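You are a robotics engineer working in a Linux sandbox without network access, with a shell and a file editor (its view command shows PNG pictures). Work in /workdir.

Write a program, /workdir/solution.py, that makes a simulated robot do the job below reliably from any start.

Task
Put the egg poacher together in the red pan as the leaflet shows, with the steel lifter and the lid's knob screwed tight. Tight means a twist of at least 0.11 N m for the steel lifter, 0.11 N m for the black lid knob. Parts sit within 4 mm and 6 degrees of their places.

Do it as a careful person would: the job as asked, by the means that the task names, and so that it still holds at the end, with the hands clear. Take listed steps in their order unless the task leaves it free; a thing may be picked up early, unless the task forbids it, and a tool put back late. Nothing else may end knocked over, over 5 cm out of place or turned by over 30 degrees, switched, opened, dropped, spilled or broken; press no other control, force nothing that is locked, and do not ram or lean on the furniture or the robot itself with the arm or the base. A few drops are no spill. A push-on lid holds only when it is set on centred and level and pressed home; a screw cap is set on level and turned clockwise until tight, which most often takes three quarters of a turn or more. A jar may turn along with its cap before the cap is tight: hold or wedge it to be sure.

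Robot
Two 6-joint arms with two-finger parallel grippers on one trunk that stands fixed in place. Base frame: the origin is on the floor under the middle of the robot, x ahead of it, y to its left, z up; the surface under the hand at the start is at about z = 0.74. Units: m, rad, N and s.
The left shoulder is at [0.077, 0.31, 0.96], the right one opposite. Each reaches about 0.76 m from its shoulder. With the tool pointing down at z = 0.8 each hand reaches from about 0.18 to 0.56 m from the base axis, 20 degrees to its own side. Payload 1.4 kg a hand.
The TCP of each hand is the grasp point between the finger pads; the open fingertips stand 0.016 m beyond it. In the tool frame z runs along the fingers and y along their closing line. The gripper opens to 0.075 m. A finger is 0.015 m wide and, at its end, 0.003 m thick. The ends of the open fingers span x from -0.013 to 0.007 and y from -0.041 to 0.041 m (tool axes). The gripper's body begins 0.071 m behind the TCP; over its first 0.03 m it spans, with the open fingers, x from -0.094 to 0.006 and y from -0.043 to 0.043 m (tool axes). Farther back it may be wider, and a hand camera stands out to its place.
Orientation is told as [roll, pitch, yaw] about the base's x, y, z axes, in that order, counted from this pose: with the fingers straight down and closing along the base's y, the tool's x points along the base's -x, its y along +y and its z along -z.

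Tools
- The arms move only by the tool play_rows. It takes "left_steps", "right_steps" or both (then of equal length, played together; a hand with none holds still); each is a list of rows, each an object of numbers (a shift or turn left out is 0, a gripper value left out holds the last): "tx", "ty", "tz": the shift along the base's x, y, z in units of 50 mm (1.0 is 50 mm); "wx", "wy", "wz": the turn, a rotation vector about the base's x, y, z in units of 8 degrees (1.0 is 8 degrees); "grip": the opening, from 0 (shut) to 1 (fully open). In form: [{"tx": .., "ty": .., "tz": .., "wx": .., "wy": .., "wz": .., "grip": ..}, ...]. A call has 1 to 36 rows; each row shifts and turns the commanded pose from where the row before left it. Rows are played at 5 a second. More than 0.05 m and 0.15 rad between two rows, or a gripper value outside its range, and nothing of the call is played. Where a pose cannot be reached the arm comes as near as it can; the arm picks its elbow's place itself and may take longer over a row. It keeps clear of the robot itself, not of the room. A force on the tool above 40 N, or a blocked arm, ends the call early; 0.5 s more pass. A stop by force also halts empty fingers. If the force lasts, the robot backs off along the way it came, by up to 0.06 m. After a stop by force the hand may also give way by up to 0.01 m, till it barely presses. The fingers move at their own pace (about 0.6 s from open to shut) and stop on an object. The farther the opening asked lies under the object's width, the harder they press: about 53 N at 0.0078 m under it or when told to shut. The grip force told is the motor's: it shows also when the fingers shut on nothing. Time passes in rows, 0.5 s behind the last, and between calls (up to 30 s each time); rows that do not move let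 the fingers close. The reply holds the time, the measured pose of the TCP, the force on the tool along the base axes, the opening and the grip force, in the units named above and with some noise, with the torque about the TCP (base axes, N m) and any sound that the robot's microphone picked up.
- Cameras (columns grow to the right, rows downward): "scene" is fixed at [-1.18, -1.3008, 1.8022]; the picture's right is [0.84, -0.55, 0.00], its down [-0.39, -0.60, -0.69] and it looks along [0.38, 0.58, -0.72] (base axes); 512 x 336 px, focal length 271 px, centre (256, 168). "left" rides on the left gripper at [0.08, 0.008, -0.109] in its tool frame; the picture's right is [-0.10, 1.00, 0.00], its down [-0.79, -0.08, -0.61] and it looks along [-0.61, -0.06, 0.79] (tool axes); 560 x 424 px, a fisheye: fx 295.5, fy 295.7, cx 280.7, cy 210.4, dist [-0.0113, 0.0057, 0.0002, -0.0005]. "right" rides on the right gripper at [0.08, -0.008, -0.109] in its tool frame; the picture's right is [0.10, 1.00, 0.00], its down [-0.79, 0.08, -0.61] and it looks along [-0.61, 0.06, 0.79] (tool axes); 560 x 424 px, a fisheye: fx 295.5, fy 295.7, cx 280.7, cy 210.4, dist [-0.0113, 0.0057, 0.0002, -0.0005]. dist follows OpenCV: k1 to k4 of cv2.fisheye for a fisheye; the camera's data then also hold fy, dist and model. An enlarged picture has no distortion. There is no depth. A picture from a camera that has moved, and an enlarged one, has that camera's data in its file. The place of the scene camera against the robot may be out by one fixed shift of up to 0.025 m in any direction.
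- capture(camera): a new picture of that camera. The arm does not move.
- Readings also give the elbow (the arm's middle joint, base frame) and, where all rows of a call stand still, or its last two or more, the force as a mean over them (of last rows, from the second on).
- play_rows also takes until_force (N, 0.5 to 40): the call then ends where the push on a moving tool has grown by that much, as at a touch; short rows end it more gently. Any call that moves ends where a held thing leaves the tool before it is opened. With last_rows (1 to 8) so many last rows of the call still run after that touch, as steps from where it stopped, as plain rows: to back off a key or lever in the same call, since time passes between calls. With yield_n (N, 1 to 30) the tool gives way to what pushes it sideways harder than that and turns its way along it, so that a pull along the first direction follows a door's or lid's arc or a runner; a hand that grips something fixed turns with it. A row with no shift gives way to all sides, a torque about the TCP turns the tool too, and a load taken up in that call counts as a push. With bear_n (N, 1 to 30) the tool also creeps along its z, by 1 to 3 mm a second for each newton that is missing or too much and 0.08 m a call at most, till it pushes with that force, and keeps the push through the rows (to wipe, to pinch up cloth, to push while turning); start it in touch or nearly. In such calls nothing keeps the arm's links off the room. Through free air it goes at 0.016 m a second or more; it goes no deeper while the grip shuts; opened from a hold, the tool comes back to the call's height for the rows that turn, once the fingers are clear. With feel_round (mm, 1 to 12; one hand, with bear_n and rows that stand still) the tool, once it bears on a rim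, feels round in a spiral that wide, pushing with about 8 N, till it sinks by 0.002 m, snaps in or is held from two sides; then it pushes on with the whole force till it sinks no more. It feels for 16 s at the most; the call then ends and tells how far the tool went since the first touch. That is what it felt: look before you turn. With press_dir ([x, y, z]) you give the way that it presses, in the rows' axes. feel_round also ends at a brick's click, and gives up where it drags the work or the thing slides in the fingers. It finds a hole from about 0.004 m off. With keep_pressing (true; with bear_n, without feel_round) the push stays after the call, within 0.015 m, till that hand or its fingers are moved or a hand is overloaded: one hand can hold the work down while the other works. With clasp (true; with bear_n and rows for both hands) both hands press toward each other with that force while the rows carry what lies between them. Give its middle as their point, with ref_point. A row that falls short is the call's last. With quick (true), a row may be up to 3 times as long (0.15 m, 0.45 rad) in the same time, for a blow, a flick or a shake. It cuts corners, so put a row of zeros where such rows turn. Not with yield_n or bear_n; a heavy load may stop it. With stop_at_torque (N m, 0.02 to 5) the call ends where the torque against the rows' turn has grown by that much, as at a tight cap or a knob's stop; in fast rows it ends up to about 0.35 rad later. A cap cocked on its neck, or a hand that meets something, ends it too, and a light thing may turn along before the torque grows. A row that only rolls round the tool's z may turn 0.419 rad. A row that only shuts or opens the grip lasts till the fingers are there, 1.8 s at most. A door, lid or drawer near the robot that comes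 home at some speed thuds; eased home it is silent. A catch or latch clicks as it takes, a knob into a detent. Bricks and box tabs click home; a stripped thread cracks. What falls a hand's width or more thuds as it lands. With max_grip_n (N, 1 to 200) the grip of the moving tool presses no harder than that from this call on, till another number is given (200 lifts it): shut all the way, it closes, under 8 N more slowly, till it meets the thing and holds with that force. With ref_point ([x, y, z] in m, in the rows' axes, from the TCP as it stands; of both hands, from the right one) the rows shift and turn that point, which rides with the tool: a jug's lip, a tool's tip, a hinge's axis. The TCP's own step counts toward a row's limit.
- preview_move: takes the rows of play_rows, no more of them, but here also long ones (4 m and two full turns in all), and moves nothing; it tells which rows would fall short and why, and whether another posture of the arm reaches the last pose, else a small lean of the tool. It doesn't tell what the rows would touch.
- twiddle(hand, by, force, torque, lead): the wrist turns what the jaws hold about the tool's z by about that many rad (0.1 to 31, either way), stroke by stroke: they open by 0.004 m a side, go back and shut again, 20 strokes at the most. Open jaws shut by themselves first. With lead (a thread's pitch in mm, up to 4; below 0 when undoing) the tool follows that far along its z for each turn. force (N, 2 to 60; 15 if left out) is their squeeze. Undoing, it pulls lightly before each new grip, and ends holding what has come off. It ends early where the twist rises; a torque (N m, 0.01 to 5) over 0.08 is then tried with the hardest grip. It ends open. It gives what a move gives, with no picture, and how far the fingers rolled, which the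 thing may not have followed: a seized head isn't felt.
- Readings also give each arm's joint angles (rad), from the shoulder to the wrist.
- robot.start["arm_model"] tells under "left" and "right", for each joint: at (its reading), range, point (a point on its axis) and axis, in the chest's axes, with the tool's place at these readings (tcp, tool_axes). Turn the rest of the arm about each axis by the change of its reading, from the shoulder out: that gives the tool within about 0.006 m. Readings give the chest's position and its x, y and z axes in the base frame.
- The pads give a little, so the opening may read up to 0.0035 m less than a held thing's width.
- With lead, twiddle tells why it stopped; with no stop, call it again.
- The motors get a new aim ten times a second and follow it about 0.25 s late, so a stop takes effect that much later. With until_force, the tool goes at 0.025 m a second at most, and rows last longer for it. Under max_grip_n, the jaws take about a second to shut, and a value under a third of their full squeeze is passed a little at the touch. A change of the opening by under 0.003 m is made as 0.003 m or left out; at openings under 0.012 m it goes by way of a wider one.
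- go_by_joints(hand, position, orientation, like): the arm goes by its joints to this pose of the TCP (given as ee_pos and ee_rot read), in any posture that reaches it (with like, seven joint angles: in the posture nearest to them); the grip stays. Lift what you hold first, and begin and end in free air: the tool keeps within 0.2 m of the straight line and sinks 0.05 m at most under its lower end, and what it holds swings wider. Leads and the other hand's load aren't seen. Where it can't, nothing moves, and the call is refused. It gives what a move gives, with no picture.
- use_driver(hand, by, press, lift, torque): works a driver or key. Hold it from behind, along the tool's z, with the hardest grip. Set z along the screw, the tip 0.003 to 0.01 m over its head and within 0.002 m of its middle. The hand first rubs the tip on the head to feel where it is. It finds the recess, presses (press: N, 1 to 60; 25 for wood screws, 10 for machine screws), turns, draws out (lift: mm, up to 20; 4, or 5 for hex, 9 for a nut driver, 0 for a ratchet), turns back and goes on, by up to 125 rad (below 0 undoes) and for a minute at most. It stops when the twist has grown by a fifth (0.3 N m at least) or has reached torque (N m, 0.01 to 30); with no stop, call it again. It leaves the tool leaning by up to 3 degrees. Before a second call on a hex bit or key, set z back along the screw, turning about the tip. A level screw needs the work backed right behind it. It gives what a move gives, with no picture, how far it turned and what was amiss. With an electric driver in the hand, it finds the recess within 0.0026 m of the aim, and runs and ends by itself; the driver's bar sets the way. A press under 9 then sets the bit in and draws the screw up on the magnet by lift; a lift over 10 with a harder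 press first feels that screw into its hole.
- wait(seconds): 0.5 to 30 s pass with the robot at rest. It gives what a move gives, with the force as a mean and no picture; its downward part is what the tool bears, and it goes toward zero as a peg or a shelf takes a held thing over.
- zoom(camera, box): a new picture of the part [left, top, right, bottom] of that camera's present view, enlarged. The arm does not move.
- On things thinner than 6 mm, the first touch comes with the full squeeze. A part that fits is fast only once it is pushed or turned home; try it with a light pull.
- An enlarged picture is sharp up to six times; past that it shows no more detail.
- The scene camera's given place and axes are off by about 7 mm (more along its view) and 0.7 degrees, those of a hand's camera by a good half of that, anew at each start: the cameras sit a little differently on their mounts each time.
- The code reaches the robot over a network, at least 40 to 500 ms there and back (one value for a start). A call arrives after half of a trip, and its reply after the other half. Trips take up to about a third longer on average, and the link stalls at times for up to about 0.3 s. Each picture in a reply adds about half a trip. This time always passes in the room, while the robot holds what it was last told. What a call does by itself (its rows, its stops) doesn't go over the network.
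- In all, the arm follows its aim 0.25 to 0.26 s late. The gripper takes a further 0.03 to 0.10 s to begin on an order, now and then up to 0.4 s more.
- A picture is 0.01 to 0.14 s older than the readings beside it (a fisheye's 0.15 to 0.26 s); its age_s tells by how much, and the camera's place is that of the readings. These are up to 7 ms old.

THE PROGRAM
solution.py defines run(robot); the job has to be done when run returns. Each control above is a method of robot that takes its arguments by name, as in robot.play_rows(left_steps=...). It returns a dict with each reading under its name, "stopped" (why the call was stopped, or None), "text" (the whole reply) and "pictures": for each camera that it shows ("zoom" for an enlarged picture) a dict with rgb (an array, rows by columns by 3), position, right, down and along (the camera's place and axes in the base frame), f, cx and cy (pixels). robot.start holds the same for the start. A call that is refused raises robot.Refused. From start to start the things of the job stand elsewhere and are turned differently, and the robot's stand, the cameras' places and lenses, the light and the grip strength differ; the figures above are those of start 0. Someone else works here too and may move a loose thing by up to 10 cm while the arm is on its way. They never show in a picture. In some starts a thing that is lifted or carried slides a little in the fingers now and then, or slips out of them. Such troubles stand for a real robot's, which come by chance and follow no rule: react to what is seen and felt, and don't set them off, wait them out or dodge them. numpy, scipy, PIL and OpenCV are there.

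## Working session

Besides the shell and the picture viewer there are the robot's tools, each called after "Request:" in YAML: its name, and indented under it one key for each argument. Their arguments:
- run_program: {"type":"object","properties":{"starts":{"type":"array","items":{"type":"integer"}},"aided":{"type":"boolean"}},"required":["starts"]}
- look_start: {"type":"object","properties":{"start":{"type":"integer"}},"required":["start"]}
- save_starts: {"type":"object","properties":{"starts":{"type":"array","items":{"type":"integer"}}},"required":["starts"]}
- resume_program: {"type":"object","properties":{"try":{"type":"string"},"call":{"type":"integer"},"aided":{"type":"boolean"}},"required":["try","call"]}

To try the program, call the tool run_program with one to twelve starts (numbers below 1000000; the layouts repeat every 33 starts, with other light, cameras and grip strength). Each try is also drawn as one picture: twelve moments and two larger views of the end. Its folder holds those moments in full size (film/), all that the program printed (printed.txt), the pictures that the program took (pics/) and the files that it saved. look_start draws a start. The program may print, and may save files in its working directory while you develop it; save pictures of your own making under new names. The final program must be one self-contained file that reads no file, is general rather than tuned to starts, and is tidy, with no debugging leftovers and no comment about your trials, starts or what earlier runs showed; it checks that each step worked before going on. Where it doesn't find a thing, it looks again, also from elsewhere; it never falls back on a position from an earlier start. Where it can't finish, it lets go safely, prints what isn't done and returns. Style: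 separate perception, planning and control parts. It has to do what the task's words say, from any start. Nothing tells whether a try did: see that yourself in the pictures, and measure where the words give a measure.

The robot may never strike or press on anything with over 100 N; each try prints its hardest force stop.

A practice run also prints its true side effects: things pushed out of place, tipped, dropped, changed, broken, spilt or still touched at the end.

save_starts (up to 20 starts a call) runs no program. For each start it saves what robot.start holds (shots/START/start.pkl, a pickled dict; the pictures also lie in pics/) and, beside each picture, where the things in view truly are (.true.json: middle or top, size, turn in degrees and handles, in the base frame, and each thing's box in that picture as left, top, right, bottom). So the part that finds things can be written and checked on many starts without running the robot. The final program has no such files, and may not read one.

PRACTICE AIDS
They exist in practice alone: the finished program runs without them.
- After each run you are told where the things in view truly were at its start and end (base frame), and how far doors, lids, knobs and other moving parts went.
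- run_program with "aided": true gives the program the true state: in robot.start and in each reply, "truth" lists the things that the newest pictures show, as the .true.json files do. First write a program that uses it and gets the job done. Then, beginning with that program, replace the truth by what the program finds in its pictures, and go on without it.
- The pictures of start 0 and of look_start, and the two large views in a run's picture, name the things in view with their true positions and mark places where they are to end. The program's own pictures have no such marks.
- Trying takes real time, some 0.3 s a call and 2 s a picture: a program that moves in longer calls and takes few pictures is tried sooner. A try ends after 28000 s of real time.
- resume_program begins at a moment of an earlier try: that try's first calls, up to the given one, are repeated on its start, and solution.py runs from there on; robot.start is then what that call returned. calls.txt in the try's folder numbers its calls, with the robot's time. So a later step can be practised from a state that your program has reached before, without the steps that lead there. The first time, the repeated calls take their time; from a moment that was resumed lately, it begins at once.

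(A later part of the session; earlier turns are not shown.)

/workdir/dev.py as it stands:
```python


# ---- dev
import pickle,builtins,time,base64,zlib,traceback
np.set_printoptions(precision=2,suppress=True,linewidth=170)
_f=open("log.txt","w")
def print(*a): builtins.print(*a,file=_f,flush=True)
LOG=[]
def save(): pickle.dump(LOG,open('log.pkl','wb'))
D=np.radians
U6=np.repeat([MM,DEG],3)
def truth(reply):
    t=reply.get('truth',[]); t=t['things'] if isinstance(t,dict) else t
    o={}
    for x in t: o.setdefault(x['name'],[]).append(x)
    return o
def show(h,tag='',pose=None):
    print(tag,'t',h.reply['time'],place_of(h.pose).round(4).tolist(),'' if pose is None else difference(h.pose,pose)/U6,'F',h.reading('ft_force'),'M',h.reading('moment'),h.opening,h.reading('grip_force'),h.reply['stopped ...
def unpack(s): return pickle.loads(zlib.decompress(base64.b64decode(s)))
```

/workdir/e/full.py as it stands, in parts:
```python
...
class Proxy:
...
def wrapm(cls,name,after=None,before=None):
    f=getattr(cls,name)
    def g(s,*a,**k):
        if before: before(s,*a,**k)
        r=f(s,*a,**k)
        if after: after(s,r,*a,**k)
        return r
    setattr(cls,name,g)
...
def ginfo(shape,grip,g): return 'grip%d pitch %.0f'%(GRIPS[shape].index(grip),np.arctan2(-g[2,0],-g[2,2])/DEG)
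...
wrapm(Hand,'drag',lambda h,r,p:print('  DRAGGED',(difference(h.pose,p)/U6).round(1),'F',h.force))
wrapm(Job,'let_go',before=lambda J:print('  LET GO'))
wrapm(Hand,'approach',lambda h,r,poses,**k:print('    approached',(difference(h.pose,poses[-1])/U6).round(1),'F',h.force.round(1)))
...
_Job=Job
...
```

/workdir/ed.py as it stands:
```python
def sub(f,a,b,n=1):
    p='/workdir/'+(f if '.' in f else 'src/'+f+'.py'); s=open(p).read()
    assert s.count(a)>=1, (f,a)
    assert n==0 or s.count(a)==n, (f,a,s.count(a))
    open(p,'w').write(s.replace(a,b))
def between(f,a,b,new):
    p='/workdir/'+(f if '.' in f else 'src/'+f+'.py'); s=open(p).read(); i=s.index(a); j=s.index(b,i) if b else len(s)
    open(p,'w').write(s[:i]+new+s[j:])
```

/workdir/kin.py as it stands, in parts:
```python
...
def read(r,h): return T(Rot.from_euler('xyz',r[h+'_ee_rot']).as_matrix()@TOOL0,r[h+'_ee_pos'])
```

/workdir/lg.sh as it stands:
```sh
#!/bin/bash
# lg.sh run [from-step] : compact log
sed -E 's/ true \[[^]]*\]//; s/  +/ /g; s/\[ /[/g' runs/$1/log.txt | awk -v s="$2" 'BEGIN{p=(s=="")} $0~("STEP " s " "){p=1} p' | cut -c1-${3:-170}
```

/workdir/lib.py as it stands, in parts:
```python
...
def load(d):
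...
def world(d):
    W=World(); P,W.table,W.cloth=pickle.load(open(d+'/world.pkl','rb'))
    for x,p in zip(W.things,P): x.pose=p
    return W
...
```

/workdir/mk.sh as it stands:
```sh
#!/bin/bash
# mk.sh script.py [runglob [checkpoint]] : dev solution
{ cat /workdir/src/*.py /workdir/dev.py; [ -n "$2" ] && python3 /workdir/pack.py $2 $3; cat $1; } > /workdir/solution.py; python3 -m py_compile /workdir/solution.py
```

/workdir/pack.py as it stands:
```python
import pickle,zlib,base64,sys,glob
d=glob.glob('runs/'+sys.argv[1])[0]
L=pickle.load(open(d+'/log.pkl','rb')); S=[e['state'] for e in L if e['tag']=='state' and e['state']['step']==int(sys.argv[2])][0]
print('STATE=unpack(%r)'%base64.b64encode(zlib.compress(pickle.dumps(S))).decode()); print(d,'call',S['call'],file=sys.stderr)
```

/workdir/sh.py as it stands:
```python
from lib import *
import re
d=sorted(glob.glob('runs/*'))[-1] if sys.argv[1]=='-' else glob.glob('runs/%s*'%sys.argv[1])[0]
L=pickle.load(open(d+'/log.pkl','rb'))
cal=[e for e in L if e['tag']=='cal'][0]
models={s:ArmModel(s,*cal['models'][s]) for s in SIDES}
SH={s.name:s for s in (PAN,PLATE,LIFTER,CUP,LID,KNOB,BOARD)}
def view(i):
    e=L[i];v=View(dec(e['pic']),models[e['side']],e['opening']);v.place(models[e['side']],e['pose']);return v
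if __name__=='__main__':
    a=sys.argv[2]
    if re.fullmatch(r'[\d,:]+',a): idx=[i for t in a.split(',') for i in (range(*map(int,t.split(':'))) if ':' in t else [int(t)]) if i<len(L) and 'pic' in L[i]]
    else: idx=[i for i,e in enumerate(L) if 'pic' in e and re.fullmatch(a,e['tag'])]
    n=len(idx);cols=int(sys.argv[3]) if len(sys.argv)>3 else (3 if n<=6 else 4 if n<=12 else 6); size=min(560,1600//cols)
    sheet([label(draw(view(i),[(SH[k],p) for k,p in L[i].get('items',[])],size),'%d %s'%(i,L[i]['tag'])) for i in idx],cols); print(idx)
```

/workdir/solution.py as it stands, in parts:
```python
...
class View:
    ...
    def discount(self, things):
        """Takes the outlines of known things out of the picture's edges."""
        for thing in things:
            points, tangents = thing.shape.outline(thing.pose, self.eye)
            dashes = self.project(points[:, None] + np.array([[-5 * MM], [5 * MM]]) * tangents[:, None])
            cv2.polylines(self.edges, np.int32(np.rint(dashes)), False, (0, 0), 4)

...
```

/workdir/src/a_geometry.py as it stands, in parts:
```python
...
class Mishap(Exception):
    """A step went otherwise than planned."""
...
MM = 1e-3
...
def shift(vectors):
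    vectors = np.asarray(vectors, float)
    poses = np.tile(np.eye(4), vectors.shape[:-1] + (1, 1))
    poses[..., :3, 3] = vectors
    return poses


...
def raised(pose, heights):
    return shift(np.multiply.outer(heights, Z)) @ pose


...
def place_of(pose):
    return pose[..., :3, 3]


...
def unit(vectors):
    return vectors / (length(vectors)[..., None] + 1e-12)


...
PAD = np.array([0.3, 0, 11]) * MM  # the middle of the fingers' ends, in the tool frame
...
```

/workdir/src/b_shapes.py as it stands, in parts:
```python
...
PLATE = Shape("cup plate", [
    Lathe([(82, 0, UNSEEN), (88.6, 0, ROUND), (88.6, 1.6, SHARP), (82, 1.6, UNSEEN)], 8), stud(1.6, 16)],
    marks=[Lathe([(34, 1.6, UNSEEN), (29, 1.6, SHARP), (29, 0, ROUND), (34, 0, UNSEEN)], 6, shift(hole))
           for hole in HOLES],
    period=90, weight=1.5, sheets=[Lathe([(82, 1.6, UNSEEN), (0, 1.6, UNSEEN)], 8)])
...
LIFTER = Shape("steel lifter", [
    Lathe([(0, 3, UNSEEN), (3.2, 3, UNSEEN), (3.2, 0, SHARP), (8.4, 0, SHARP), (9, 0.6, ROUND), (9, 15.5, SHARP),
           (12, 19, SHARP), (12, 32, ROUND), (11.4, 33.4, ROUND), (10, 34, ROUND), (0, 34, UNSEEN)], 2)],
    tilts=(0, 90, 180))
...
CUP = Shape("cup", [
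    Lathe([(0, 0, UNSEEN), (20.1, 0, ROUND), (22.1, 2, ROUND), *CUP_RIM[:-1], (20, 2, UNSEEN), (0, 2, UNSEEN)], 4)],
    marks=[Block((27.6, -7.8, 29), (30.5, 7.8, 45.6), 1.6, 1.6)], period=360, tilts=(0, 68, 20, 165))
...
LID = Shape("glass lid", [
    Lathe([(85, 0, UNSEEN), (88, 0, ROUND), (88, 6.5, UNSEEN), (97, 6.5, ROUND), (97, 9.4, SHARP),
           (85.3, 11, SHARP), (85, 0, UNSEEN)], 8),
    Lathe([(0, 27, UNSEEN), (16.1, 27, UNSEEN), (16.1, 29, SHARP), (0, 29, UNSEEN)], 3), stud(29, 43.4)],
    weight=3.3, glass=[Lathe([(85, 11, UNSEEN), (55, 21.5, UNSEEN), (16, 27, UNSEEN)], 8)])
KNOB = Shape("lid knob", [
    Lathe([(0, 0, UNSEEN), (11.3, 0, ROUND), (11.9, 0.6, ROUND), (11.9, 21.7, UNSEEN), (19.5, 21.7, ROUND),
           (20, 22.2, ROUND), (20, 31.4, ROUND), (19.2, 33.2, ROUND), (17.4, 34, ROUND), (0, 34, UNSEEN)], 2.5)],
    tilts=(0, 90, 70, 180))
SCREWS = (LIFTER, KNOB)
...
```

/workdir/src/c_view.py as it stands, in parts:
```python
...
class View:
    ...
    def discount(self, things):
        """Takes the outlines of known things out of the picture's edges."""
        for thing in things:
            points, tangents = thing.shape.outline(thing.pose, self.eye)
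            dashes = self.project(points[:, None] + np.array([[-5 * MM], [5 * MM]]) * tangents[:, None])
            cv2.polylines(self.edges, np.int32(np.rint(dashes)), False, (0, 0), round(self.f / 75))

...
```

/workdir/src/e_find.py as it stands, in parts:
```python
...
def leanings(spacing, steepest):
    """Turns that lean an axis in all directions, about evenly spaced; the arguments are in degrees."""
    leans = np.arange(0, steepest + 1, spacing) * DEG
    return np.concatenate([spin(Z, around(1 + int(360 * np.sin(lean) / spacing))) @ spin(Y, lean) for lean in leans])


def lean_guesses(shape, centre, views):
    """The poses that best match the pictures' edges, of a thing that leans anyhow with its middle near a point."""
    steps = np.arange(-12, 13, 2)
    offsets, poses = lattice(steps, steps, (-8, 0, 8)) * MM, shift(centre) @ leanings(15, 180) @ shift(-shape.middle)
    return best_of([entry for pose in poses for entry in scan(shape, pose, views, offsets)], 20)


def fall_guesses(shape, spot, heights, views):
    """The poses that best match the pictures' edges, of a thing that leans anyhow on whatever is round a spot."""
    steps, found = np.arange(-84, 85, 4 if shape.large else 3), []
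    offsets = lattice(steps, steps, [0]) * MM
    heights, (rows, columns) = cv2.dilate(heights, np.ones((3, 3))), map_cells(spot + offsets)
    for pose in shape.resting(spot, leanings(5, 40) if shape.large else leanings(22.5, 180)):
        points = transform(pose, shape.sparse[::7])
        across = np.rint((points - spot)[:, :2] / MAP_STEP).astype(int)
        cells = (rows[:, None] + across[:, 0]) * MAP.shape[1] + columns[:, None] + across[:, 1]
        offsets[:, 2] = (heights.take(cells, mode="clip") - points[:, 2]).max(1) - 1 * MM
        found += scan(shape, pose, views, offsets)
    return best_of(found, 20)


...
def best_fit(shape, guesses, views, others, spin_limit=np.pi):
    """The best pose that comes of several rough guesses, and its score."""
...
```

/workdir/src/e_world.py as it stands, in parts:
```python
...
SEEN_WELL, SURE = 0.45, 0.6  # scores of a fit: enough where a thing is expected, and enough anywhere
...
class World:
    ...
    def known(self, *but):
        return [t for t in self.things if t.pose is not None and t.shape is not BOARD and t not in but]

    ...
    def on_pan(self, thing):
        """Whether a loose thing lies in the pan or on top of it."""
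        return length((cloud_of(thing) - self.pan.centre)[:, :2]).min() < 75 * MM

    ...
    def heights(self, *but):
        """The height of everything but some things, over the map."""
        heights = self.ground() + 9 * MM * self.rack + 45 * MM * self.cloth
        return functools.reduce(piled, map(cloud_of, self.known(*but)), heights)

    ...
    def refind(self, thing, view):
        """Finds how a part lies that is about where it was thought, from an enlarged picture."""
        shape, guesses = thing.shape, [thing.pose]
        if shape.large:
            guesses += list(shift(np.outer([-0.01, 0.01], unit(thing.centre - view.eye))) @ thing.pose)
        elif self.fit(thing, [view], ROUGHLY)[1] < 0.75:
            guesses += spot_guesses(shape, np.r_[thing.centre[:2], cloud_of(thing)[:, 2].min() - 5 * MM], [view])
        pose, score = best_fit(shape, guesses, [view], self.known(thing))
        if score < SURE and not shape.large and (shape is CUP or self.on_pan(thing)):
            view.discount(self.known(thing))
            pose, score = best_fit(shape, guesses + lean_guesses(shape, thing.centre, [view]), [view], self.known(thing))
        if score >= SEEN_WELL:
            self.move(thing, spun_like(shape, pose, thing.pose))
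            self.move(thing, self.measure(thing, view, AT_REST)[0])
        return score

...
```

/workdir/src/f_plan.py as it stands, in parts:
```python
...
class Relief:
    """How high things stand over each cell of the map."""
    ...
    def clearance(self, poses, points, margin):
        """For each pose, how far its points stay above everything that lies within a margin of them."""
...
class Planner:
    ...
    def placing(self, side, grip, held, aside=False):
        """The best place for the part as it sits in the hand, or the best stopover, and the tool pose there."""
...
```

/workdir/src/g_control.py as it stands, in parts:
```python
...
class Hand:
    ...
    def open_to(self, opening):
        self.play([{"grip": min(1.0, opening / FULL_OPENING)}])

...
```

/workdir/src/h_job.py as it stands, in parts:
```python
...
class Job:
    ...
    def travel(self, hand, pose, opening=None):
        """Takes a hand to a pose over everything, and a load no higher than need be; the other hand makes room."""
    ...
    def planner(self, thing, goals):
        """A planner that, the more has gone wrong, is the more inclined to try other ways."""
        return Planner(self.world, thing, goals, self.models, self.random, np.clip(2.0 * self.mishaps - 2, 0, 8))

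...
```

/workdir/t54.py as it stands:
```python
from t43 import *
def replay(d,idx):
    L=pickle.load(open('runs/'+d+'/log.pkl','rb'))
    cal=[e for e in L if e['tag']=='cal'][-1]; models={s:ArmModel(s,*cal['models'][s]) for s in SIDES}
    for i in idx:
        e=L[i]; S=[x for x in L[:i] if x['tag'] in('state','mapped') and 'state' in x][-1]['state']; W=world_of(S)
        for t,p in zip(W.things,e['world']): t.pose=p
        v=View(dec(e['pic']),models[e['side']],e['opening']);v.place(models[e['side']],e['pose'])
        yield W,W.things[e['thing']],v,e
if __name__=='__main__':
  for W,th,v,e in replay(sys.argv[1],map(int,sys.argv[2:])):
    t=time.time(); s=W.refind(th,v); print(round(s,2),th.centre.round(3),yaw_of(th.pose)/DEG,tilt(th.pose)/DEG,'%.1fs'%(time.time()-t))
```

```bash
cd /workdir && for s in "cup s" "cup plate s" "glass lid s" "lid knob s" "steel lifter s"; do for k in refind fit held; do echo "$k $s: $(cat runs/03[0-6]_*/log.txt | grep -oE "#[0-9]+ $k $s[0-9.]+" | sed -E 's/.* s//' | sort -n | awk '{a[NR]=$1} END{printf "n=%d lowest:",NR; for(i=1;i<=12;i++) printf " %s",a[i]; print " median",a[int(NR/2)]}')"; done; done; grep -E "refind cup s0\.[0-6]" runs/03[0-6]_*/log.txt | cut -c1-200
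```

```text
refind cup s: n=206 lowest: 0.38 0.42 0.49 0.70 0.71 0.73 0.73 0.74 0.74 0.74 0.74 0.74 median 0.82
fit cup s: n=688 lowest: 0.07 0.08 0.08 0.08 0.10 0.11 0.26 0.49 0.66 0.68 0.68 0.68 median 0.81
held cup s: n=431 lowest: 0.61 0.64 0.64 0.65 0.65 0.65 0.65 0.65 0.66 0.66 0.67 0.67 median 0.80
refind cup plate s: n=40 lowest: 0.78 0.79 0.79 0.80 0.80 0.81 0.82 0.84 0.84 0.84 0.84 0.85 median 0.88
fit cup plate s: n=758 lowest: 0.58 0.61 0.61 0.62 0.62 0.62 0.64 0.64 0.64 0.64 0.64 0.65 median 0.79
held cup plate s: n=96 lowest: 0.65 0.67 0.68 0.68 0.68 0.70 0.71 0.71 0.72 0.73 0.73 0.73 median 0.82
refind glass lid s: n=42 lowest: 0.65 0.66 0.69 0.69 0.70 0.71 0.72 0.72 0.73 0.73 0.73 0.74 median 0.76
fit glass lid s: n=301 lowest: 0.60 0.61 0.62 0.64 0.65 0.65 0.65 0.66 0.67 0.67 0.67 0.67 median 0.78
held glass lid s: n=100 lowest: 0.59 0.59 0.60 0.61 0.61 0.62 0.62 0.63 0.63 0.63 0.63 0.63 median 0.71
refind lid knob s: n=58 lowest: 0.19 0.63 0.70 0.70 0.73 0.75 0.75 0.76 0.76 0.77 0.77 0.77 median 0.80
fit lid knob s: n=311 lowest: 0.03 0.12 0.60 0.62 0.62 0.64 0.69 0.69 0.70 0.70 0.71 0.73 median 0.79
held lid knob s: n=128 lowest: 0.55 0.56 0.63 0.67 0.68 0.69 0.71 0.71 0.72 0.72 0.73 0.73 median 0.78
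refind steel lifter s: n=310 lowest: 0.10 0.12 0.15 0.15 0.16 0.16 0.17 0.18 0.18 0.18 0.19 0.19 median 0.56
fit steel lifter s: n=623 lowest: 0.40 0.42 0.43 0.43 0.43 0.45 0.45 0.46 0.46 0.46 0.46 0.47 median 0.71
held steel lifter s: n=218 lowest: 0.41 0.49 0.50 0.50 0.50 0.51 0.51 0.55 0.55 0.57 0.59 0.59 median 0.68
runs/036_start26/log.txt:    #116 refind cup s0.42 [0.45, 0.152, 0.792] y24 t89 true [0.446, 0.157, 0.793] y-91 t50 err [ 3.6 -5.3 -0.7]
runs/036_start26/log.txt:    #117 refind cup s0.38 [0.452, 0.154, 0.844] y35 t2 true [0.446, 0.157, 0.793] y-91 t50 err [ 6.5 -3.5 51.1]
runs/036_start26/log.txt:    #142 refind cup s0.49 [0.45, 0.153, 0.8] y-129 t158 true [0.446, 0.157, 0.793] y-91 t50 err [ 4.3 -3.9  6.6]
```

```bash
cd /workdir && export OMP_NUM_THREADS=1 OPENBLAS_NUM_THREADS=1 && cat > /tmp/e2.py <<'EOF'
from ed import *
sub('c_view','''False, (0, 0), round(self.f / 75))''','''False, (0, 0), 4)''')
between('e_find','def lean_guesses','def fall_guesses','''def lean_guesses(shape, centre):
    """The poses of a thing that leans anyhow with its middle about at a point."""
    middles = raised(shift(centre), np.array([[-7], [0], [7]]) * MM)
    return np.concatenate(middles @ leanings(20, 180) @ shift(-shape.middle))


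''')
between('e_world','''        if score < SURE and not shape.large and (shape is CUP''','''        if score >= SEEN_WELL:''','''        if score < SURE and (shape is CUP or shape in SCREWS and self.on_pan(thing)):
            other, rival = best_fit(shape, lean_guesses(shape, thing.centre), [view], self.known(thing))
            pose, score = (other, rival) if rival > SURE else (pose, 0 if shape is CUP else score)  # a cup shows clearly
''')
EOF
PYTHONPATH=. python3 /tmp/e2.py; python3 t54.py 036_start26 116 117 142; grep -E "fit cup s0\.49" runs/03[0-6]_*/log.txt | cut -c1-200; ./lg.sh 036_start48 | grep -B14 -A8 "missed"
```

```text
0.79 [0.45 0.15 0.79] -91.3454951526877 49.728117661577464 20.5s
0 [0.45 0.15 0.84] 34.581739930417356 1.8030129318680934 22.6s
0.73 [0.45 0.15 0.79] -92.47633003887668 49.683580511531055 22.2s
runs/036_start26/log.txt:    #141 fit cup s0.49  moved [ 0.2 -0.2 -0.2  0.   0.2 -0.2] y-128.9 t157.8 true [0.446, 0.157, 0.793] y-91 t50 err [ 4.3 -3.9  6.6]
 approached [0.1 -0.1 0.2 0. 0.1 0.1] F [0. 0.7 0.3]
 #33 held cup plate s0.79 moved [0.3 0.1 -0.1 0. -0.1 -0. ] y-0.0 t0.1 y-90 t0 err [12. -1.5 1.3]
 #34 fit pan s0.80 moved [-0.1 0. 0.1 0. 0.6 0. ] y-0.1 t0.6 y-90 t0 err [11.8 -1.5 1. ]
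 approached [-0.3 0.3 0. 0.2 -0. 0.1] F [-0.6 0.8 0.8]
 down -0.9 [0.3 -0.6 -0.1 0.2 0.3 -0. ] F [0.9 -0.6 0.3]
 #35 fit pan s0.78 moved [0.3 0.1 0.1 -0.1 0.5 -0. ] y-0.1 t0.5 y-90 t0 err [12.1 -1.4 1.1]
 #36 fit cup plate s0.82 moved [-0. -0.4 -0.2 0.1 -0.3 0.2] y0.1 t0.3 y-90 t0 err [12.4 -2. 1.1]
 MISFIT cup plate [-0.4 -0.5 -0.3 0.1 -0.3 0.2]
[105 168s] STEP 2 set the steel lifter on its stud m0 cpu 98 mem 398
[105 168s] PICK steel lifter [0.634, 0.33, 0.763] y30 t92 cost 26.7
 #39 fit steel lifter s0.69 moved [0. 0. -0. 0. -0. -0.] y29.7 t91.7 y130 t91 err [12.8 1.6 0.5]
 #40 refind steel lifter s0.69 [0.633, 0.335, 0.763] y30 t92 y130 t91 err [12.8 1.6 0.5]
 #41 fit steel lifter s0.68 moved [0.9 -0.2 -1.1 -0. 0. -0.1] y29.6 t91.7 y130 t91 err [13.7 1.5 -0.5]
 approached [0.3 -0.4 -0.4 0.1 0.2 0.2] F [-3.1 0.7 0.5]
Mishap: the fingers missed the steel lifter.
[116 189s] STEP 3 set the steel lifter on its stud m1 cpu 105 mem 398
 refit pan 5 0.68
 refit glass lid 5 0.69
 refit cup 5 0.67
 refit cup 5 0.71
 refit cup 5 0.79
 refit cup 5 0.71
 refit lid knob 5 0.81
```

```bash
cd /workdir && export OMP_NUM_THREADS=1 OPENBLAS_NUM_THREADS=1 && ./lg.sh 036_start48 3 | sed -n 8,34p; sed -n 108,120p runs/036_start48/calls.txt | cut -c1-260; python3 sh.py 036_start48 40,41 2
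```

```text
 refit lid knob 5 0.81
 refit steel lifter 5 0.39
 search steel lifter s0.59 [0.634, 0.327, 0.762] y44 t90 7 cpu 141
 look_at steel lifter left [0.615, 0.325, 0.85] q [0.05 0.9 1.11 0.66 0.02 0.02]
 #65 fit steel lifter s0.75 moved [0.1 0. -0.1 0. -0. -0. ] y38.3 t91.9 y148 t91 err [12.8 -0.6 0.7]
 #66 refind steel lifter s0.75 [0.636, 0.326, 0.763] y38 t92 y148 t91 err [12.8 -0.6 0.7]
[164 298s] PICK steel lifter [0.636, 0.326, 0.763] y38 t92 cost 21.5
 #68 fit steel lifter s0.66 moved [0.1 0.1 -0.1 0. -0. -0. ] y38.3 t91.9 y148 t91 err [13. 0.5 0.8]
 #69 refind steel lifter s0.67 [0.636, 0.327, 0.763] y38 t92 y148 t91 err [13. 0.5 0.8]
 #70 fit steel lifter s0.69 moved [-0.3 0.7 -0.6 -0. 0. 0.1] y38.4 t91.9 y148 t91 err [12.7 1.2 0.2]
 approached [-1.4 -0.1 -1.7 0. 0.3 -0.2] F [-0.4 -0.1 -0.2]
 #71 held steel lifter s0.74 moved [0.5 0.2 -0.3 -0.3 0.4 0.5] y44.6 t91.1 y136 t91 err [13.5 0.5 0.1]
 picked left grip0 pitch -40 w 0.0223 F [0.9 0.1 -0.5] q [-0.09 0.91 1.49 0.04 -0.57 -0.54]
 placing stop [0.404, 0.382, 0.75] tilt 0 q [0.67 0.84 1.82 0.77 0.65 -1.2 ]
[192 338s] STOPPED stopped in row 21 (left hand): the held thing left the tool; the commanded pose is now the measured one
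Mishap: stopped in row 21 (left hand): the held thing left the tool; the commanded pose is now the measured one.
[192 338s] STEP 4 set the steel lifter on its stud m2 cpu 149 mem 417
 search steel lifter s0.64 [0.416, 0.388, 0.764] y-154 t13 7 cpu 172
 refit pan 5 0.72
 refit glass lid 5 0.73
 refit cup 5 0.67
 refit cup 5 0.72
 refit cup 5 0.76
 refit cup 5 0.71
 refit lid knob 5 0.81
 look_at steel lifter left [0.416, 0.39, 0.84] q [0.25 0.63 1.57 0.99 -0.01 -0.03]
 #95 fit steel lifter s0.58 moved [-0.3 -0.2 0.5 -0.4 -0. 0.1] y-153.4 t2.0 y115 t0 err [12.9 -0.5 -0.5]
108 176.8 s zoom
109 180.4 s play_rows
110 180.5 s zoom
111 182.2 s play_rows
112 183.2 s play_rows
113 184.9 s play_rows
114 185.9 s play_rows
115 187.4 s play_rows
116 188.8 s play_rows
117 189.8 s play_rows
118 190.7 s play_rows
119 193.3 s play_rows
120 196.9 s play_rows
[40, 41]
```

View /workdir/v/a.png

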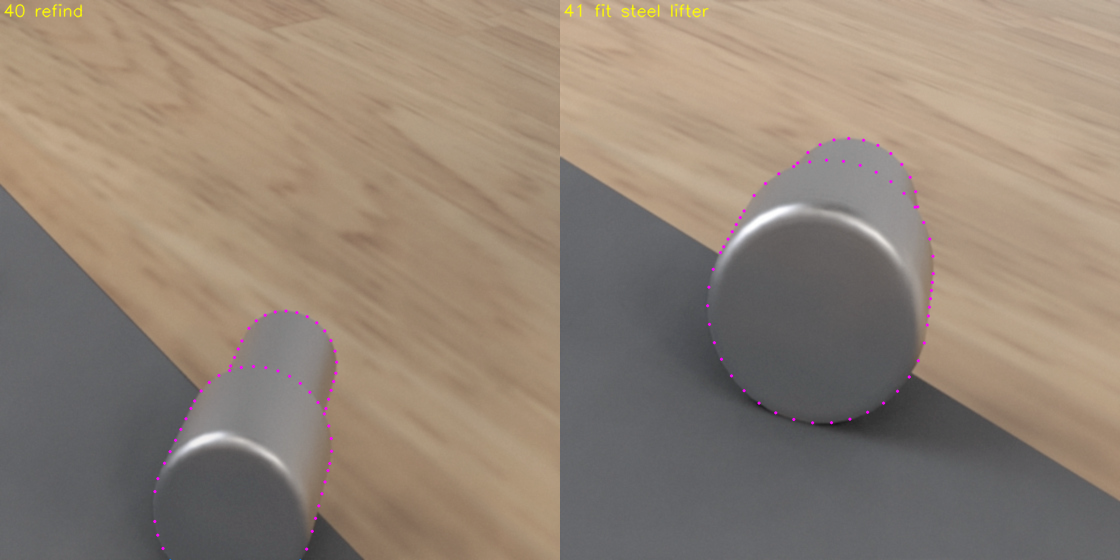

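```bash
cd /workdir && cat >> dev.py <<'EOF'
wrapm(Hand,'squeeze',lambda h,r,f:print('    squeezed %.1f'%(h.opening/MM)))
EOF
python3 - <<'EOF'
s=open('/workdir/dev.py').read()
l="wrapm(Hand,'squeeze',lambda h,r,f:print('    squeezed %.1f'%(h.opening/MM)))\n"
s=s.replace(l,'').replace("wrapm(Job,'let_go'",l+"wrapm(Job,'take_hold',before=lambda J,h,t,grip,g:print('    grasp',h.side,ginfo(t.shape,grip,g),'pads',(place_of(g@shift(PAD))/MM).round(1),'closing',g[:3,1].round(2)))\nwrapm(Job,'let_go'")
open('/workdir/dev.py','w').write(s)
EOF
cat > e/drop.py <<'EOF'
DROP=globals().get('DROP') or (PLATE,LIFTER,CUP,LID,KNOB)
DROPPED=set()
_co=_Job.carry_over
def carry_over(J,planner,aside):
    hand,thing=J.load.hand,J.load.thing
    place,planned=planner.placing(hand.side,J.load.grip,J.load.held,aside)
    rng=np.random.default_rng(int(abs(hand.pose[0,3])*1e7))
    key=thing.shape if thing.shape is not CUP else (CUP,len(J.world.assembly)>4)
    if place.base and key not in DROPPED and thing.shape in DROP:
        DROPPED.add(key)
        d=unit((place_of(hand.pose)-place_of(planned))*[1,1,0])*rng.uniform(0.005,0.07)
        tool=shift(d)@raised(planned,place.hover+10*MM)
        gap=Relief(J.world.heights(thing)).clearance((tool@J.load.held)[None],thing.shape.sparse,20*MM)[0]
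        tool=raised(tool,max(0,16*MM-gap))
        J.travel(hand,tool)
        hand.open_to(J.load.grip.opening)
        raise Mishap('TEST DROP %s %s'%(thing.shape.name,(d/MM).round()))
    return _co(J,planner,aside)
_Job.carry_over=carry_over
EOF
./mk.sh e/drop.py; cat e/full.py
```

```text
CALLS=[0]; LAST={}; JOB=[None]
class Proxy:
    def __init__(s,r): s._r=r
    def __getattr__(s,k):
        a=getattr(s._r,k)
        if k not in ('play_rows','capture','zoom','wait'): return a
        def f(**kw):
            CALLS[0]+=1; r=a(**kw)
            if 'time' in r: LAST['t']=r['time']
            if r.get('truth') and k!='play_rows': LAST['truth']=truth(r); LAST.setdefault('all',{}).update({k:v for k,v in truth(r).items() if k!='poaching cup' or len(v)==4})
            if r.get('stopped') and 'torque grew' not in r['stopped']: print(T(),'STOPPED',r['stopped'][:200])
            x=[l for l in r.get('text','').split('\n') if re.search('sound|heard|thud|click|crack|out of reach',l)]
            if x: print('   TEXT',str(x)[:250])
            return r
        return f
import re
NAMES={'pan':'red poacher pan','cup':'poaching cup','lid knob':'black lid knob'}
def true_of(thing,pose):
    c=thing.shape.centre(pose); xs=LAST.get('truth',{}).get(NAMES.get(thing.shape.name,thing.shape.name),[])
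    if not xs: return ''
    x=min(xs,key=lambda x:length(c-x['centre']))
    return 'true %s y%.0f t%.0f err %s'%(x['centre'],x['yaw'],x['tilt'],((c-x['centre'])/MM).round(1))
def brief(t): return 'None' if t.pose is None else '%s y%.0f t%.0f'%(t.centre.round(3).tolist(),yaw_of(t.pose)/DEG,tilt(t.pose)/DEG)
def keep(view,tag,items=(),**k):
    p=dict(view.picture); p['rgb']=cv2.imencode('.jpg',p['rgb'],[1,97,cv2.IMWRITE_JPEG_SAMPLING_FACTOR,cv2.IMWRITE_JPEG_SAMPLING_FACTOR_444])[1]
    LOG.append(dict(tag=tag,pic=p,side=view.side,opening=view.opening,pose=view.pose,items=list(items),**k)); return len(LOG)-1
def snap(W): return [t.pose for t in W.things]
def wrapm(cls,name,after=None,before=None):
    f=getattr(cls,name)
    def g(s,*a,**k):
        if before: before(s,*a,**k)
        r=f(s,*a,**k)
        if after: after(s,r,*a,**k)
        return r
    setattr(cls,name,g)
def T(): return '[%d %.0fs]'%(CALLS[0],LAST.get('t',0))
def _measure(W,r,thing,view,spread):
    n=keep(view,'fit '+thing.shape.name,[(thing.shape.name,r[0])],world=snap(W),thing=W.things.index(thing),spread=spread,truth=LAST.get('truth'))
    print('    #%d'%n,'held' if spread is HELD else 'fit',thing.shape.name,'s%.2f'%r[1],'LOOSE %.2f'%LAST['s']*int(r[1]!=LAST['s']),'moved',(difference(r[0],thing.pose)/U6).round(1),'y%.1f t%.1f'%(yaw_of(r[0])/DEG,tilt(r[0])/DEG),true_of(thing,r[0]))
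wrapm(World,'measure',_measure)
def _fit(W,r,thing,views,spread,pose=None):
    LAST['s']=r[1]
    if len(views)!=1: print('    refit',thing.shape.name,len(views),round(r[1],2))
    elif views[0].lens is not None: print('    watch',thing.shape.name,round(r[1],2))
wrapm(World,'fit',_fit)
def _refind(W,r,thing,close):
    n=keep(close,'refind',[(thing.shape.name,thing.pose)],world=snap(W),thing=W.things.index(thing),truth=LAST.get('truth'))
    print('    #%d refind'%n,thing.shape.name,'s%.2f'%r,brief(thing),true_of(thing,thing.pose))
wrapm(World,'refind',_refind)
wrapm(World,'doubted',lambda W,r,v,*b:keep(v,'wide',[(t.shape.name,t.pose) for t in W.known() if t.shape is not LEAFLET],world=snap(W)))
wrapm(World,'search',lambda W,r,t,*a:print('  search',t.shape.name,'s%.2f'%r,brief(t),len(t.candidates),'cpu %.0f'%time.process_time()))
def _views(W,views,*a):
    n=len(LOG)
    for v in views: keep(v,'survey' if not any(e['tag']=='mapped' for e in LOG) else 'resurvey',group=n)
    LOG.append(dict(tag='cal',models={s:(m.given_mount,m.errors) for s,m in JOB[0].models.items()})); LOG.append(dict(tag='mapped',world=snap(W),state=state(JOB[0]),truth=dict(LAST.get('all',{})))); save()
wrapm(World,'map_all',before=_views); wrapm(World,'update',before=_views)
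def ginfo(shape,grip,g): return 'grip%d pitch %.0f'%(GRIPS[shape].index(grip),np.arctan2(-g[2,0],-g[2,2])/DEG)
wrapm(Planner,'placing',lambda P,r,side,grip,held,*a:print('  placing','goal' if r[0] in P.goals else 'stop','fall'*(r[0].fall>0),place_of(r[0].pose).round(3).tolist(),'tilt %.0f'%(tilt(r[0].pose)/DEG),'q',P.rater.models[side].joints(r[1])))
wrapm(Job,'pick_up',lambda J,r,P:print('  picked',J.load.hand.side,ginfo(P.shape,J.load.grip,inverse(J.load.held)),'w',J.load.hand.opening,'F',J.load.hand.reading('ft_force'),'q',J.load.hand.q),lambda J,P:print(T(),'PICK',P.shape.name,brief(P.thing),'cost %.1f'%P.grasp()[0]))
wrapm(Job,'look_at',lambda J,r,t:print('  look_at',t.shape.name,r.side,place_of(r.pose).round(3).tolist(),'q',r.q))
wrapm(Hand,'drag',lambda h,r,p:print('  DRAGGED',(difference(h.pose,p)/U6).round(1),'F',h.force))
wrapm(Job,'let_go',before=lambda J:print('  LET GO'))
wrapm(Hand,'approach',lambda h,r,poses,**k:print('    approached',(difference(h.pose,poses[-1])/U6).round(1),'F',h.force.round(1)))
wrapm(Hand,'touch_down',lambda h,r,p:print('    down %.1f'%(r/MM),(difference(h.pose,p)/U6).round(1),'F',h.force.round(1)))
wrapm(Job,'misfit',lambda J,r,h,t,p:print('  MISFIT',t.shape.name,(r/U6).round(1)))
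def _follow(h,r,path,*a,**k):
    if 'stop_at_torque' in k: print('    stroke',r,'yaw %.0f -> %.0f'%(yaw_of(h.model.tool(path[0]))/DEG,yaw_of(h.pose)/DEG),'F',h.reading('ft_force'),'Mz',h.reading('moment')[2],'w',h.opening)
wrapm(Hand,'follow',_follow)
def state(J):
    W=J.world; i=W.things.index
    return dict(models={s:(m.given_mount,m.errors) for s,m in J.models.items()},poses=snap(W),former=[t.former for t in W.things],asm={i(t):p for t,p in W.assembly.items()},maps=[np.packbits(m) for m in (W.table,W.cloth,W.rack)],active=J.active and J.active.side,lens={s:{k:v for k,v in h.lens.picture.items() if k!='rgb'} for s,h in J.hands.items()},
        flags=(J.calibrated,J.squared,J.cups_checked,[i(t) for t in J.tight],J.mishaps),load=J.load and (J.load.hand.side,i(J.load.thing),GRIPS[J.load.thing.shape].index(J.load.grip),J.load.held))
STEP=[0]
class Until(BaseException): pass
_take=Job.take_step
def take_step(J):
    if STEP[0]>=globals().get('UNTIL',99) or not J.mishaps and J.to_do()[0][0] in globals().get('STOP_AT',()): raise Until()
    if J.calibrated: LOG.append(dict(tag='state',state=dict(state(J),step=STEP[0],call=CALLS[0])))
    print(T(),'STEP',STEP[0],J.to_do()[0][0],'m%d'%J.mishaps,'cpu %.0f'%time.process_time(),'mem %d'%(resource.getrusage(0).ru_maxrss/1024)); save(); STEP[0]+=1
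    try: _take(J)
    except Mishap: raise
    except Exception: print('EXC',traceback.format_exc()); raise
Job.take_step=take_step
import resource
_Job=Job
def Job(robot):
    if 'STATE' in globals():
        S=STATE; STEP[0]=S['step']; CALLS[0]=S['call']
        for s in SIDES: robot.start.setdefault('pictures',{})[s]=dict(S['lens'][s],rgb=np.zeros((424,560,3),np.uint8))
    J=JOB[0]=_Job(robot); W=J.world
    if 'STATE' in globals():
        for s,h in J.hands.items(): h.model=ArmModel(s,*S['models'][s])
        for t,p,f in zip(W.things,S['poses'],S.get('former',[None]*12)): t.pose=p; t.former=f
        W.assembly={W.things[k]:p for k,p in S['asm'].items()}; J.active=J.hands.get(S['active'])
        W.table,W.cloth,W.rack=(np.unpackbits(m)[:W.table.size].reshape(W.table.shape)>0 for m in S['maps'])
        J.calibrated,J.squared,J.cups_checked,tight,J.mishaps=S.get('flags') or (True,S['step']>3,False,[11]*(S['step']>2),0); J.tight={W.things[k] for k in tight}
        if S.get('load'): s,k,g,held=S['load']; J.load=Load(J.hands[s],GRIPS[W.things[k].shape][g],W.things[k],held)
        LOG.append(dict(tag='cal',models=S['models'])); LOG.append(dict(tag='mapped',world=snap(W)))
    return J
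_run=run
def run(robot):
    try: _run(Proxy(robot))
    except Until: pass
    except Exception: print('EXC',traceback.format_exc())
    print(T(),'END cpu %.0f'%time.process_time(),'mem %d'%(resource.getrusage(0).ru_maxrss/1024)); save()
```

Request:
run_program:
  starts: [50,51,52,53,54,55]
  aided: true

```text
start 50: the program crashed; ended at 0 s after 0 calls; force stops 0; side effects: none; picture: runs/037_start50/film.png
truly, at the start (base frame, m): red poacher pan middle [0.557, 0.118, 0.774], turned -88.0 degrees; cup plate middle [0.568, 0.479, 0.767], turned -90.0 degrees; poaching cup middle [0.54, 0.301, 0.773], turned -136.0 degrees; poaching cup middle [0.355, 0.394, 0.769], turned -1.0 degrees; poaching cup middle [0.542, -0.051, 0.773], turned 93.0 degrees; poaching cup middle [0.364, -0.039, 0.769], turned 13.0 degrees; glass lid middle [0.46, -0.241, 0.773], turned 98.0 degrees; steel lifter middle [0.412, 0.514, 0.762], turned -11.0 degrees; black lid knob middle [0.45, -0.031, 0.767], turned 174.0 degrees; grey draining board middle [0.52, 0.431, 0.749], turned -90.0 degrees; cream draining board middle [0.527, -0.151, 0.745], turned -90.0 degrees
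truly, at the end (base frame, m): red poacher pan middle [0.557, 0.118, 0.774], turned -88.0 degrees; cup plate middle [0.568, 0.479, 0.767], turned -90.0 degrees; poaching cup middle [0.54, 0.301, 0.773], turned -136.0 degrees; poaching cup middle [0.355, 0.394, 0.769], turned -1.0 degrees; poaching cup middle [0.542, -0.051, 0.773], turned 93.0 degrees; poaching cup middle [0.364, -0.039, 0.769], turned 13.0 degrees; glass lid middle [0.46, -0.241, 0.773], turned 98.0 degrees; steel lifter middle [0.412, 0.514, 0.762], turned -11.0 degrees; black lid knob middle [0.45, -0.031, 0.767], turned 174.0 degrees; grey draining board middle [0.52, 0.431, 0.749], turned -90.0 degrees; cream draining board middle [0.527, -0.151, 0.745], turned -90.0 degrees
Traceback (most recent call last):
  File "solution.py", line 2354, in <module>
    _co=_Job.carry_over
        ^^^^
NameError: name '_Job' is not defined. Did you mean: 'Job'?

start 51: the program crashed; ended at 0 s after 0 calls; force stops 0; side effects: none; picture: runs/037_start51/film.png
truly, at the start (base frame, m): red poacher pan middle [0.462, 0.083, 0.774], turned -84.0 degrees; cup plate middle [0.479, 0.421, 0.767], turned -92.0 degrees; poaching cup middle [0.251, 0.254, 0.767], turned 167.0 degrees; poaching cup middle [0.316, 0.452, 0.773], turned 97.0 degrees; poaching cup middle [0.463, -0.093, 0.773], turned 29.0 degrees; poaching cup middle [0.319, -0.251, 0.773], turned 176.0 degrees; glass lid middle [0.487, -0.249, 0.773], turned -90.0 degrees; steel lifter middle [0.314, 0.384, 0.761], turned 22.0 degrees; black lid knob middle [0.369, -0.1, 0.767], turned -162.0 degrees; cream draining board middle [0.441, -0.203, 0.745], turned -90.0 degrees; grey draining board middle [0.429, 0.375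, 0.749], turned -92.0 degrees
truly, at the end (base frame, m): red poacher pan middle [0.462, 0.083, 0.774], turned -84.0 degrees; cup plate middle [0.479, 0.421, 0.767], turned -92.0 degrees; poaching cup middle [0.251, 0.254, 0.767], turned 167.0 degrees; poaching cup middle [0.316, 0.452, 0.773], turned 97.0 degrees; poaching cup middle [0.463, -0.093, 0.773], turned 29.0 degrees; poaching cup middle [0.319, -0.251, 0.773], turned 176.0 degrees; glass lid middle [0.487, -0.249, 0.773], turned -90.0 degrees; steel lifter middle [0.314, 0.384, 0.761], turned 22.0 degrees; black lid knob middle [0.369, -0.1, 0.767], turned -162.0 degrees; cream draining board middle [0.441, -0.203, 0.745], turned -90.0 degrees; grey draining board middle [0.429, 0.375, 0.749], turned -92.0 degrees
Traceback (most recent call last):
  File "solution.py", line 2354, in <module>
    _co=_Job.carry_over
        ^^^^
NameError: name '_Job' is not defined. Did you mean: 'Job'?

start 52: the program crashed; ended at 0 s after 0 calls; force stops 0; side effects: none; picture: runs/037_start52/film.png
truly, at the start (base frame, m): red poacher pan middle [0.484, 0.14, 0.774], turned -90.0 degrees; cup plate middle [0.46, 0.5, 0.767], turned -90.0 degrees; poaching cup middle [0.293, 0.212, 0.763], turned 27.0 degrees; poaching cup middle [0.422, 0.326, 0.773], turned 83.0 degrees; poaching cup middle [0.288, 0.009, 0.768], turned 95.0 degrees; poaching cup middle [0.418, -0.047, 0.773], turned -23.0 degrees; glass lid middle [0.485, -0.201, 0.773], turned -90.0 degrees; steel lifter middle [0.545, 0.318, 0.762], turned -76.0 degrees; black lid knob middle [0.55, -0.009, 0.767], turned 77.0 degrees; cream draining board middle [0.439, -0.155, 0.745], turned -90.0 degrees; grey draining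 board middle [0.413, 0.451, 0.749], turned -90.0 degrees
truly, at the end (base frame, m): red poacher pan middle [0.484, 0.14, 0.774], turned -90.0 degrees; cup plate middle [0.46, 0.5, 0.767], turned -90.0 degrees; poaching cup middle [0.293, 0.212, 0.763], turned 27.0 degrees; poaching cup middle [0.422, 0.326, 0.773], turned 83.0 degrees; poaching cup middle [0.288, 0.009, 0.768], turned 95.0 degrees; poaching cup middle [0.418, -0.047, 0.773], turned -23.0 degrees; glass lid middle [0.485, -0.201, 0.773], turned -90.0 degrees; steel lifter middle [0.545, 0.318, 0.762], turned -76.0 degrees; black lid knob middle [0.55, -0.009, 0.767], turned 77.0 degrees; cream draining board middle [0.439, -0.155, 0.745], turned -90.0 degrees; grey draining board middle [0.413, 0.451, 0.749], turned -90.0 degrees
Traceback (most recent call last):
  File "solution.py", line 2354, in <module>
    _co=_Job.carry_over
        ^^^^
NameError: name '_Job' is not defined. Did you mean: 'Job'?

start 53: the program crashed; ended at 0 s after 0 calls; force stops 0; side effects: none; picture: runs/037_start53/film.png
truly, at the start (base frame, m): red poacher pan middle [0.534, 0.09, 0.774], turned -90.0 degrees; cup plate middle [0.527, 0.448, 0.767], turned -91.0 degrees; poaching cup middle [0.39, 0.284, 0.773], turned -165.0 degrees; poaching cup middle [0.52, 0.262, 0.773], turned 149.0 degrees; poaching cup middle [0.333, 0.026, 0.763], turned -176.0 degrees; poaching cup middle [0.388, -0.27, 0.773], turned 3.0 degrees; glass lid middle [0.535, -0.251, 0.773], turned -90.0 degrees; steel lifter middle [0.609, 0.29, 0.762], turned 110.0 degrees; black lid knob middle [0.344, 0.128, 0.757], turned 14.0 degrees; cream draining board middle [0.489, -0.205, 0.745], turned -90.0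 degrees; grey draining board middle [0.478, 0.401, 0.749], turned -91.0 degrees
truly, at the end (base frame, m): red poacher pan middle [0.534, 0.09, 0.774], turned -90.0 degrees; cup plate middle [0.527, 0.448, 0.767], turned -91.0 degrees; poaching cup middle [0.39, 0.284, 0.773], turned -165.0 degrees; poaching cup middle [0.52, 0.262, 0.773], turned 149.0 degrees; poaching cup middle [0.333, 0.026, 0.763], turned -176.0 degrees; poaching cup middle [0.388, -0.27, 0.773], turned 3.0 degrees; glass lid middle [0.535, -0.251, 0.773], turned -90.0 degrees; steel lifter middle [0.609, 0.29, 0.762], turned 110.0 degrees; black lid knob middle [0.344, 0.128, 0.757], turned 14.0 degrees; cream draining board middle [0.489, -0.205, 0.745], turned -90.0 degrees; grey draining board middle [0.478, 0.401, 0.749], turned -91.0 degrees
Traceback (most recent call last):
  File "solution.py", line 2354, in <module>
    _co=_Job.carry_over
        ^^^^
NameError: name '_Job' is not defined. Did you mean: 'Job'?

start 54: the program crashed; ended at 0 s after 0 calls; force stops 0; side effects: none; picture: runs/037_start54/film.png
truly, at the start (base frame, m): red poacher pan middle [0.567, -0.035, 0.774], turned -92.0 degrees; cup plate middle [0.579, 0.346, 0.767], turned -91.0 degrees; poaching cup middle [0.371, 0.023, 0.763], turned 36.0 degrees; poaching cup middle [0.464, 0.158, 0.773], turned 12.0 degrees; poaching cup middle [0.422, -0.288, 0.773], turned 3.0 degrees; poaching cup middle [0.367, -0.196, 0.767], turned 56.0 degrees; glass lid middle [0.585, -0.351, 0.773], turned -90.0 degrees; steel lifter middle [0.423, 0.256, 0.762], turned -126.0 degrees; black lid knob middle [0.482, -0.194, 0.767], turned -96.0 degrees; cream draining board middle [0.539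, -0.305, 0.745], turned -90.0 degrees; grey draining board middle [0.53, 0.299, 0.749], turned -91.0 degrees
truly, at the end (base frame, m): red poacher pan middle [0.567, -0.035, 0.774], turned -92.0 degrees; cup plate middle [0.579, 0.346, 0.767], turned -91.0 degrees; poaching cup middle [0.371, 0.023, 0.763], turned 36.0 degrees; poaching cup middle [0.464, 0.158, 0.773], turned 12.0 degrees; poaching cup middle [0.422, -0.288, 0.773], turned 3.0 degrees; poaching cup middle [0.367, -0.196, 0.767], turned 56.0 degrees; glass lid middle [0.585, -0.351, 0.773], turned -90.0 degrees; steel lifter middle [0.423, 0.256, 0.762], turned -126.0 degrees; black lid knob middle [0.482, -0.194, 0.767], turned -96.0 degrees; cream draining board middle [0.539, -0.305, 0.745], turned -90.0 degrees; grey draining board middle [0.53, 0.299, 0.749], turned -91.0 degrees
Traceback (most recent call last):
  File "solution.py", line 2354, in <module>
    _co=_Job.carry_over
        ^^^^
NameError: name '_Job' is not defined. Did you mean: 'Job'?

start 55: the program crashed; ended at 0 s after 0 calls; force stops 0; side effects: none; picture: runs/037_start55/film.png
truly, at the start (base frame, m): red poacher pan middle [0.417, 0.033, 0.774], turned -93.0 degrees; cup plate middle [0.437, 0.383, 0.767], turned -90.0 degrees; poaching cup middle [0.359, 0.188, 0.773], turned -4.0 degrees; poaching cup middle [0.27, 0.339, 0.773], turned 44.0 degrees; poaching cup middle [0.413, -0.16, 0.773], turned 7.0 degrees; poaching cup middle [0.228, -0.249, 0.769], turned -15.0 degrees; glass lid middle [0.439, -0.306, 0.773], turned -89.0 degrees; steel lifter middle [0.479, 0.253, 0.762], turned 24.0 degrees; black lid knob middle [0.238, 0.001, 0.757], turned 156.0 degrees; cream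 draining board middle [0.393, -0.261, 0.745], turned -89.0 degrees; grey draining board middle [0.389, 0.335, 0.749], turned -90.0 degrees; leaflet middle [0.68, 0.064, 0.873], turned -94.0 degrees
truly, at the end (base frame, m): red poacher pan middle [0.417, 0.033, 0.774], turned -93.0 degrees; cup plate middle [0.437, 0.383, 0.767], turned -90.0 degrees; poaching cup middle [0.359, 0.188, 0.773], turned -4.0 degrees; poaching cup middle [0.27, 0.339, 0.773], turned 44.0 degrees; poaching cup middle [0.413, -0.16, 0.773], turned 7.0 degrees; poaching cup middle [0.228, -0.249, 0.769], turned -15.0 degrees; glass lid middle [0.439, -0.306, 0.773], turned -89.0 degrees; steel lifter middle [0.479, 0.253, 0.762], turned 24.0 degrees; black lid knob middle [0.238, 0.001, 0.757], turned 156.0 degrees; cream draining board middle [0.393, -0.261, 0.745], turned -89.0 degrees; grey draining board middle [0.389, 0.335, 0.749], turned -90.0 degrees; leaflet middle [0.68, 0.064, 0.873], turned -94.0 degrees
Traceback (most recent call last):
  File "solution.py", line 2354, in <module>
    _co=_Job.carry_over
        ^^^^
NameError: name '_Job' is not defined. Did you mean: 'Job'?
```

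```bash
cd /workdir && cat e/full.py e/drop.py > /tmp/x.py && ./mk.sh /tmp/x.py && python3 -c "import runpy; runpy.run_path('solution.py'); print('ok')"; rm -rf log.txt
```

```text
ok
```

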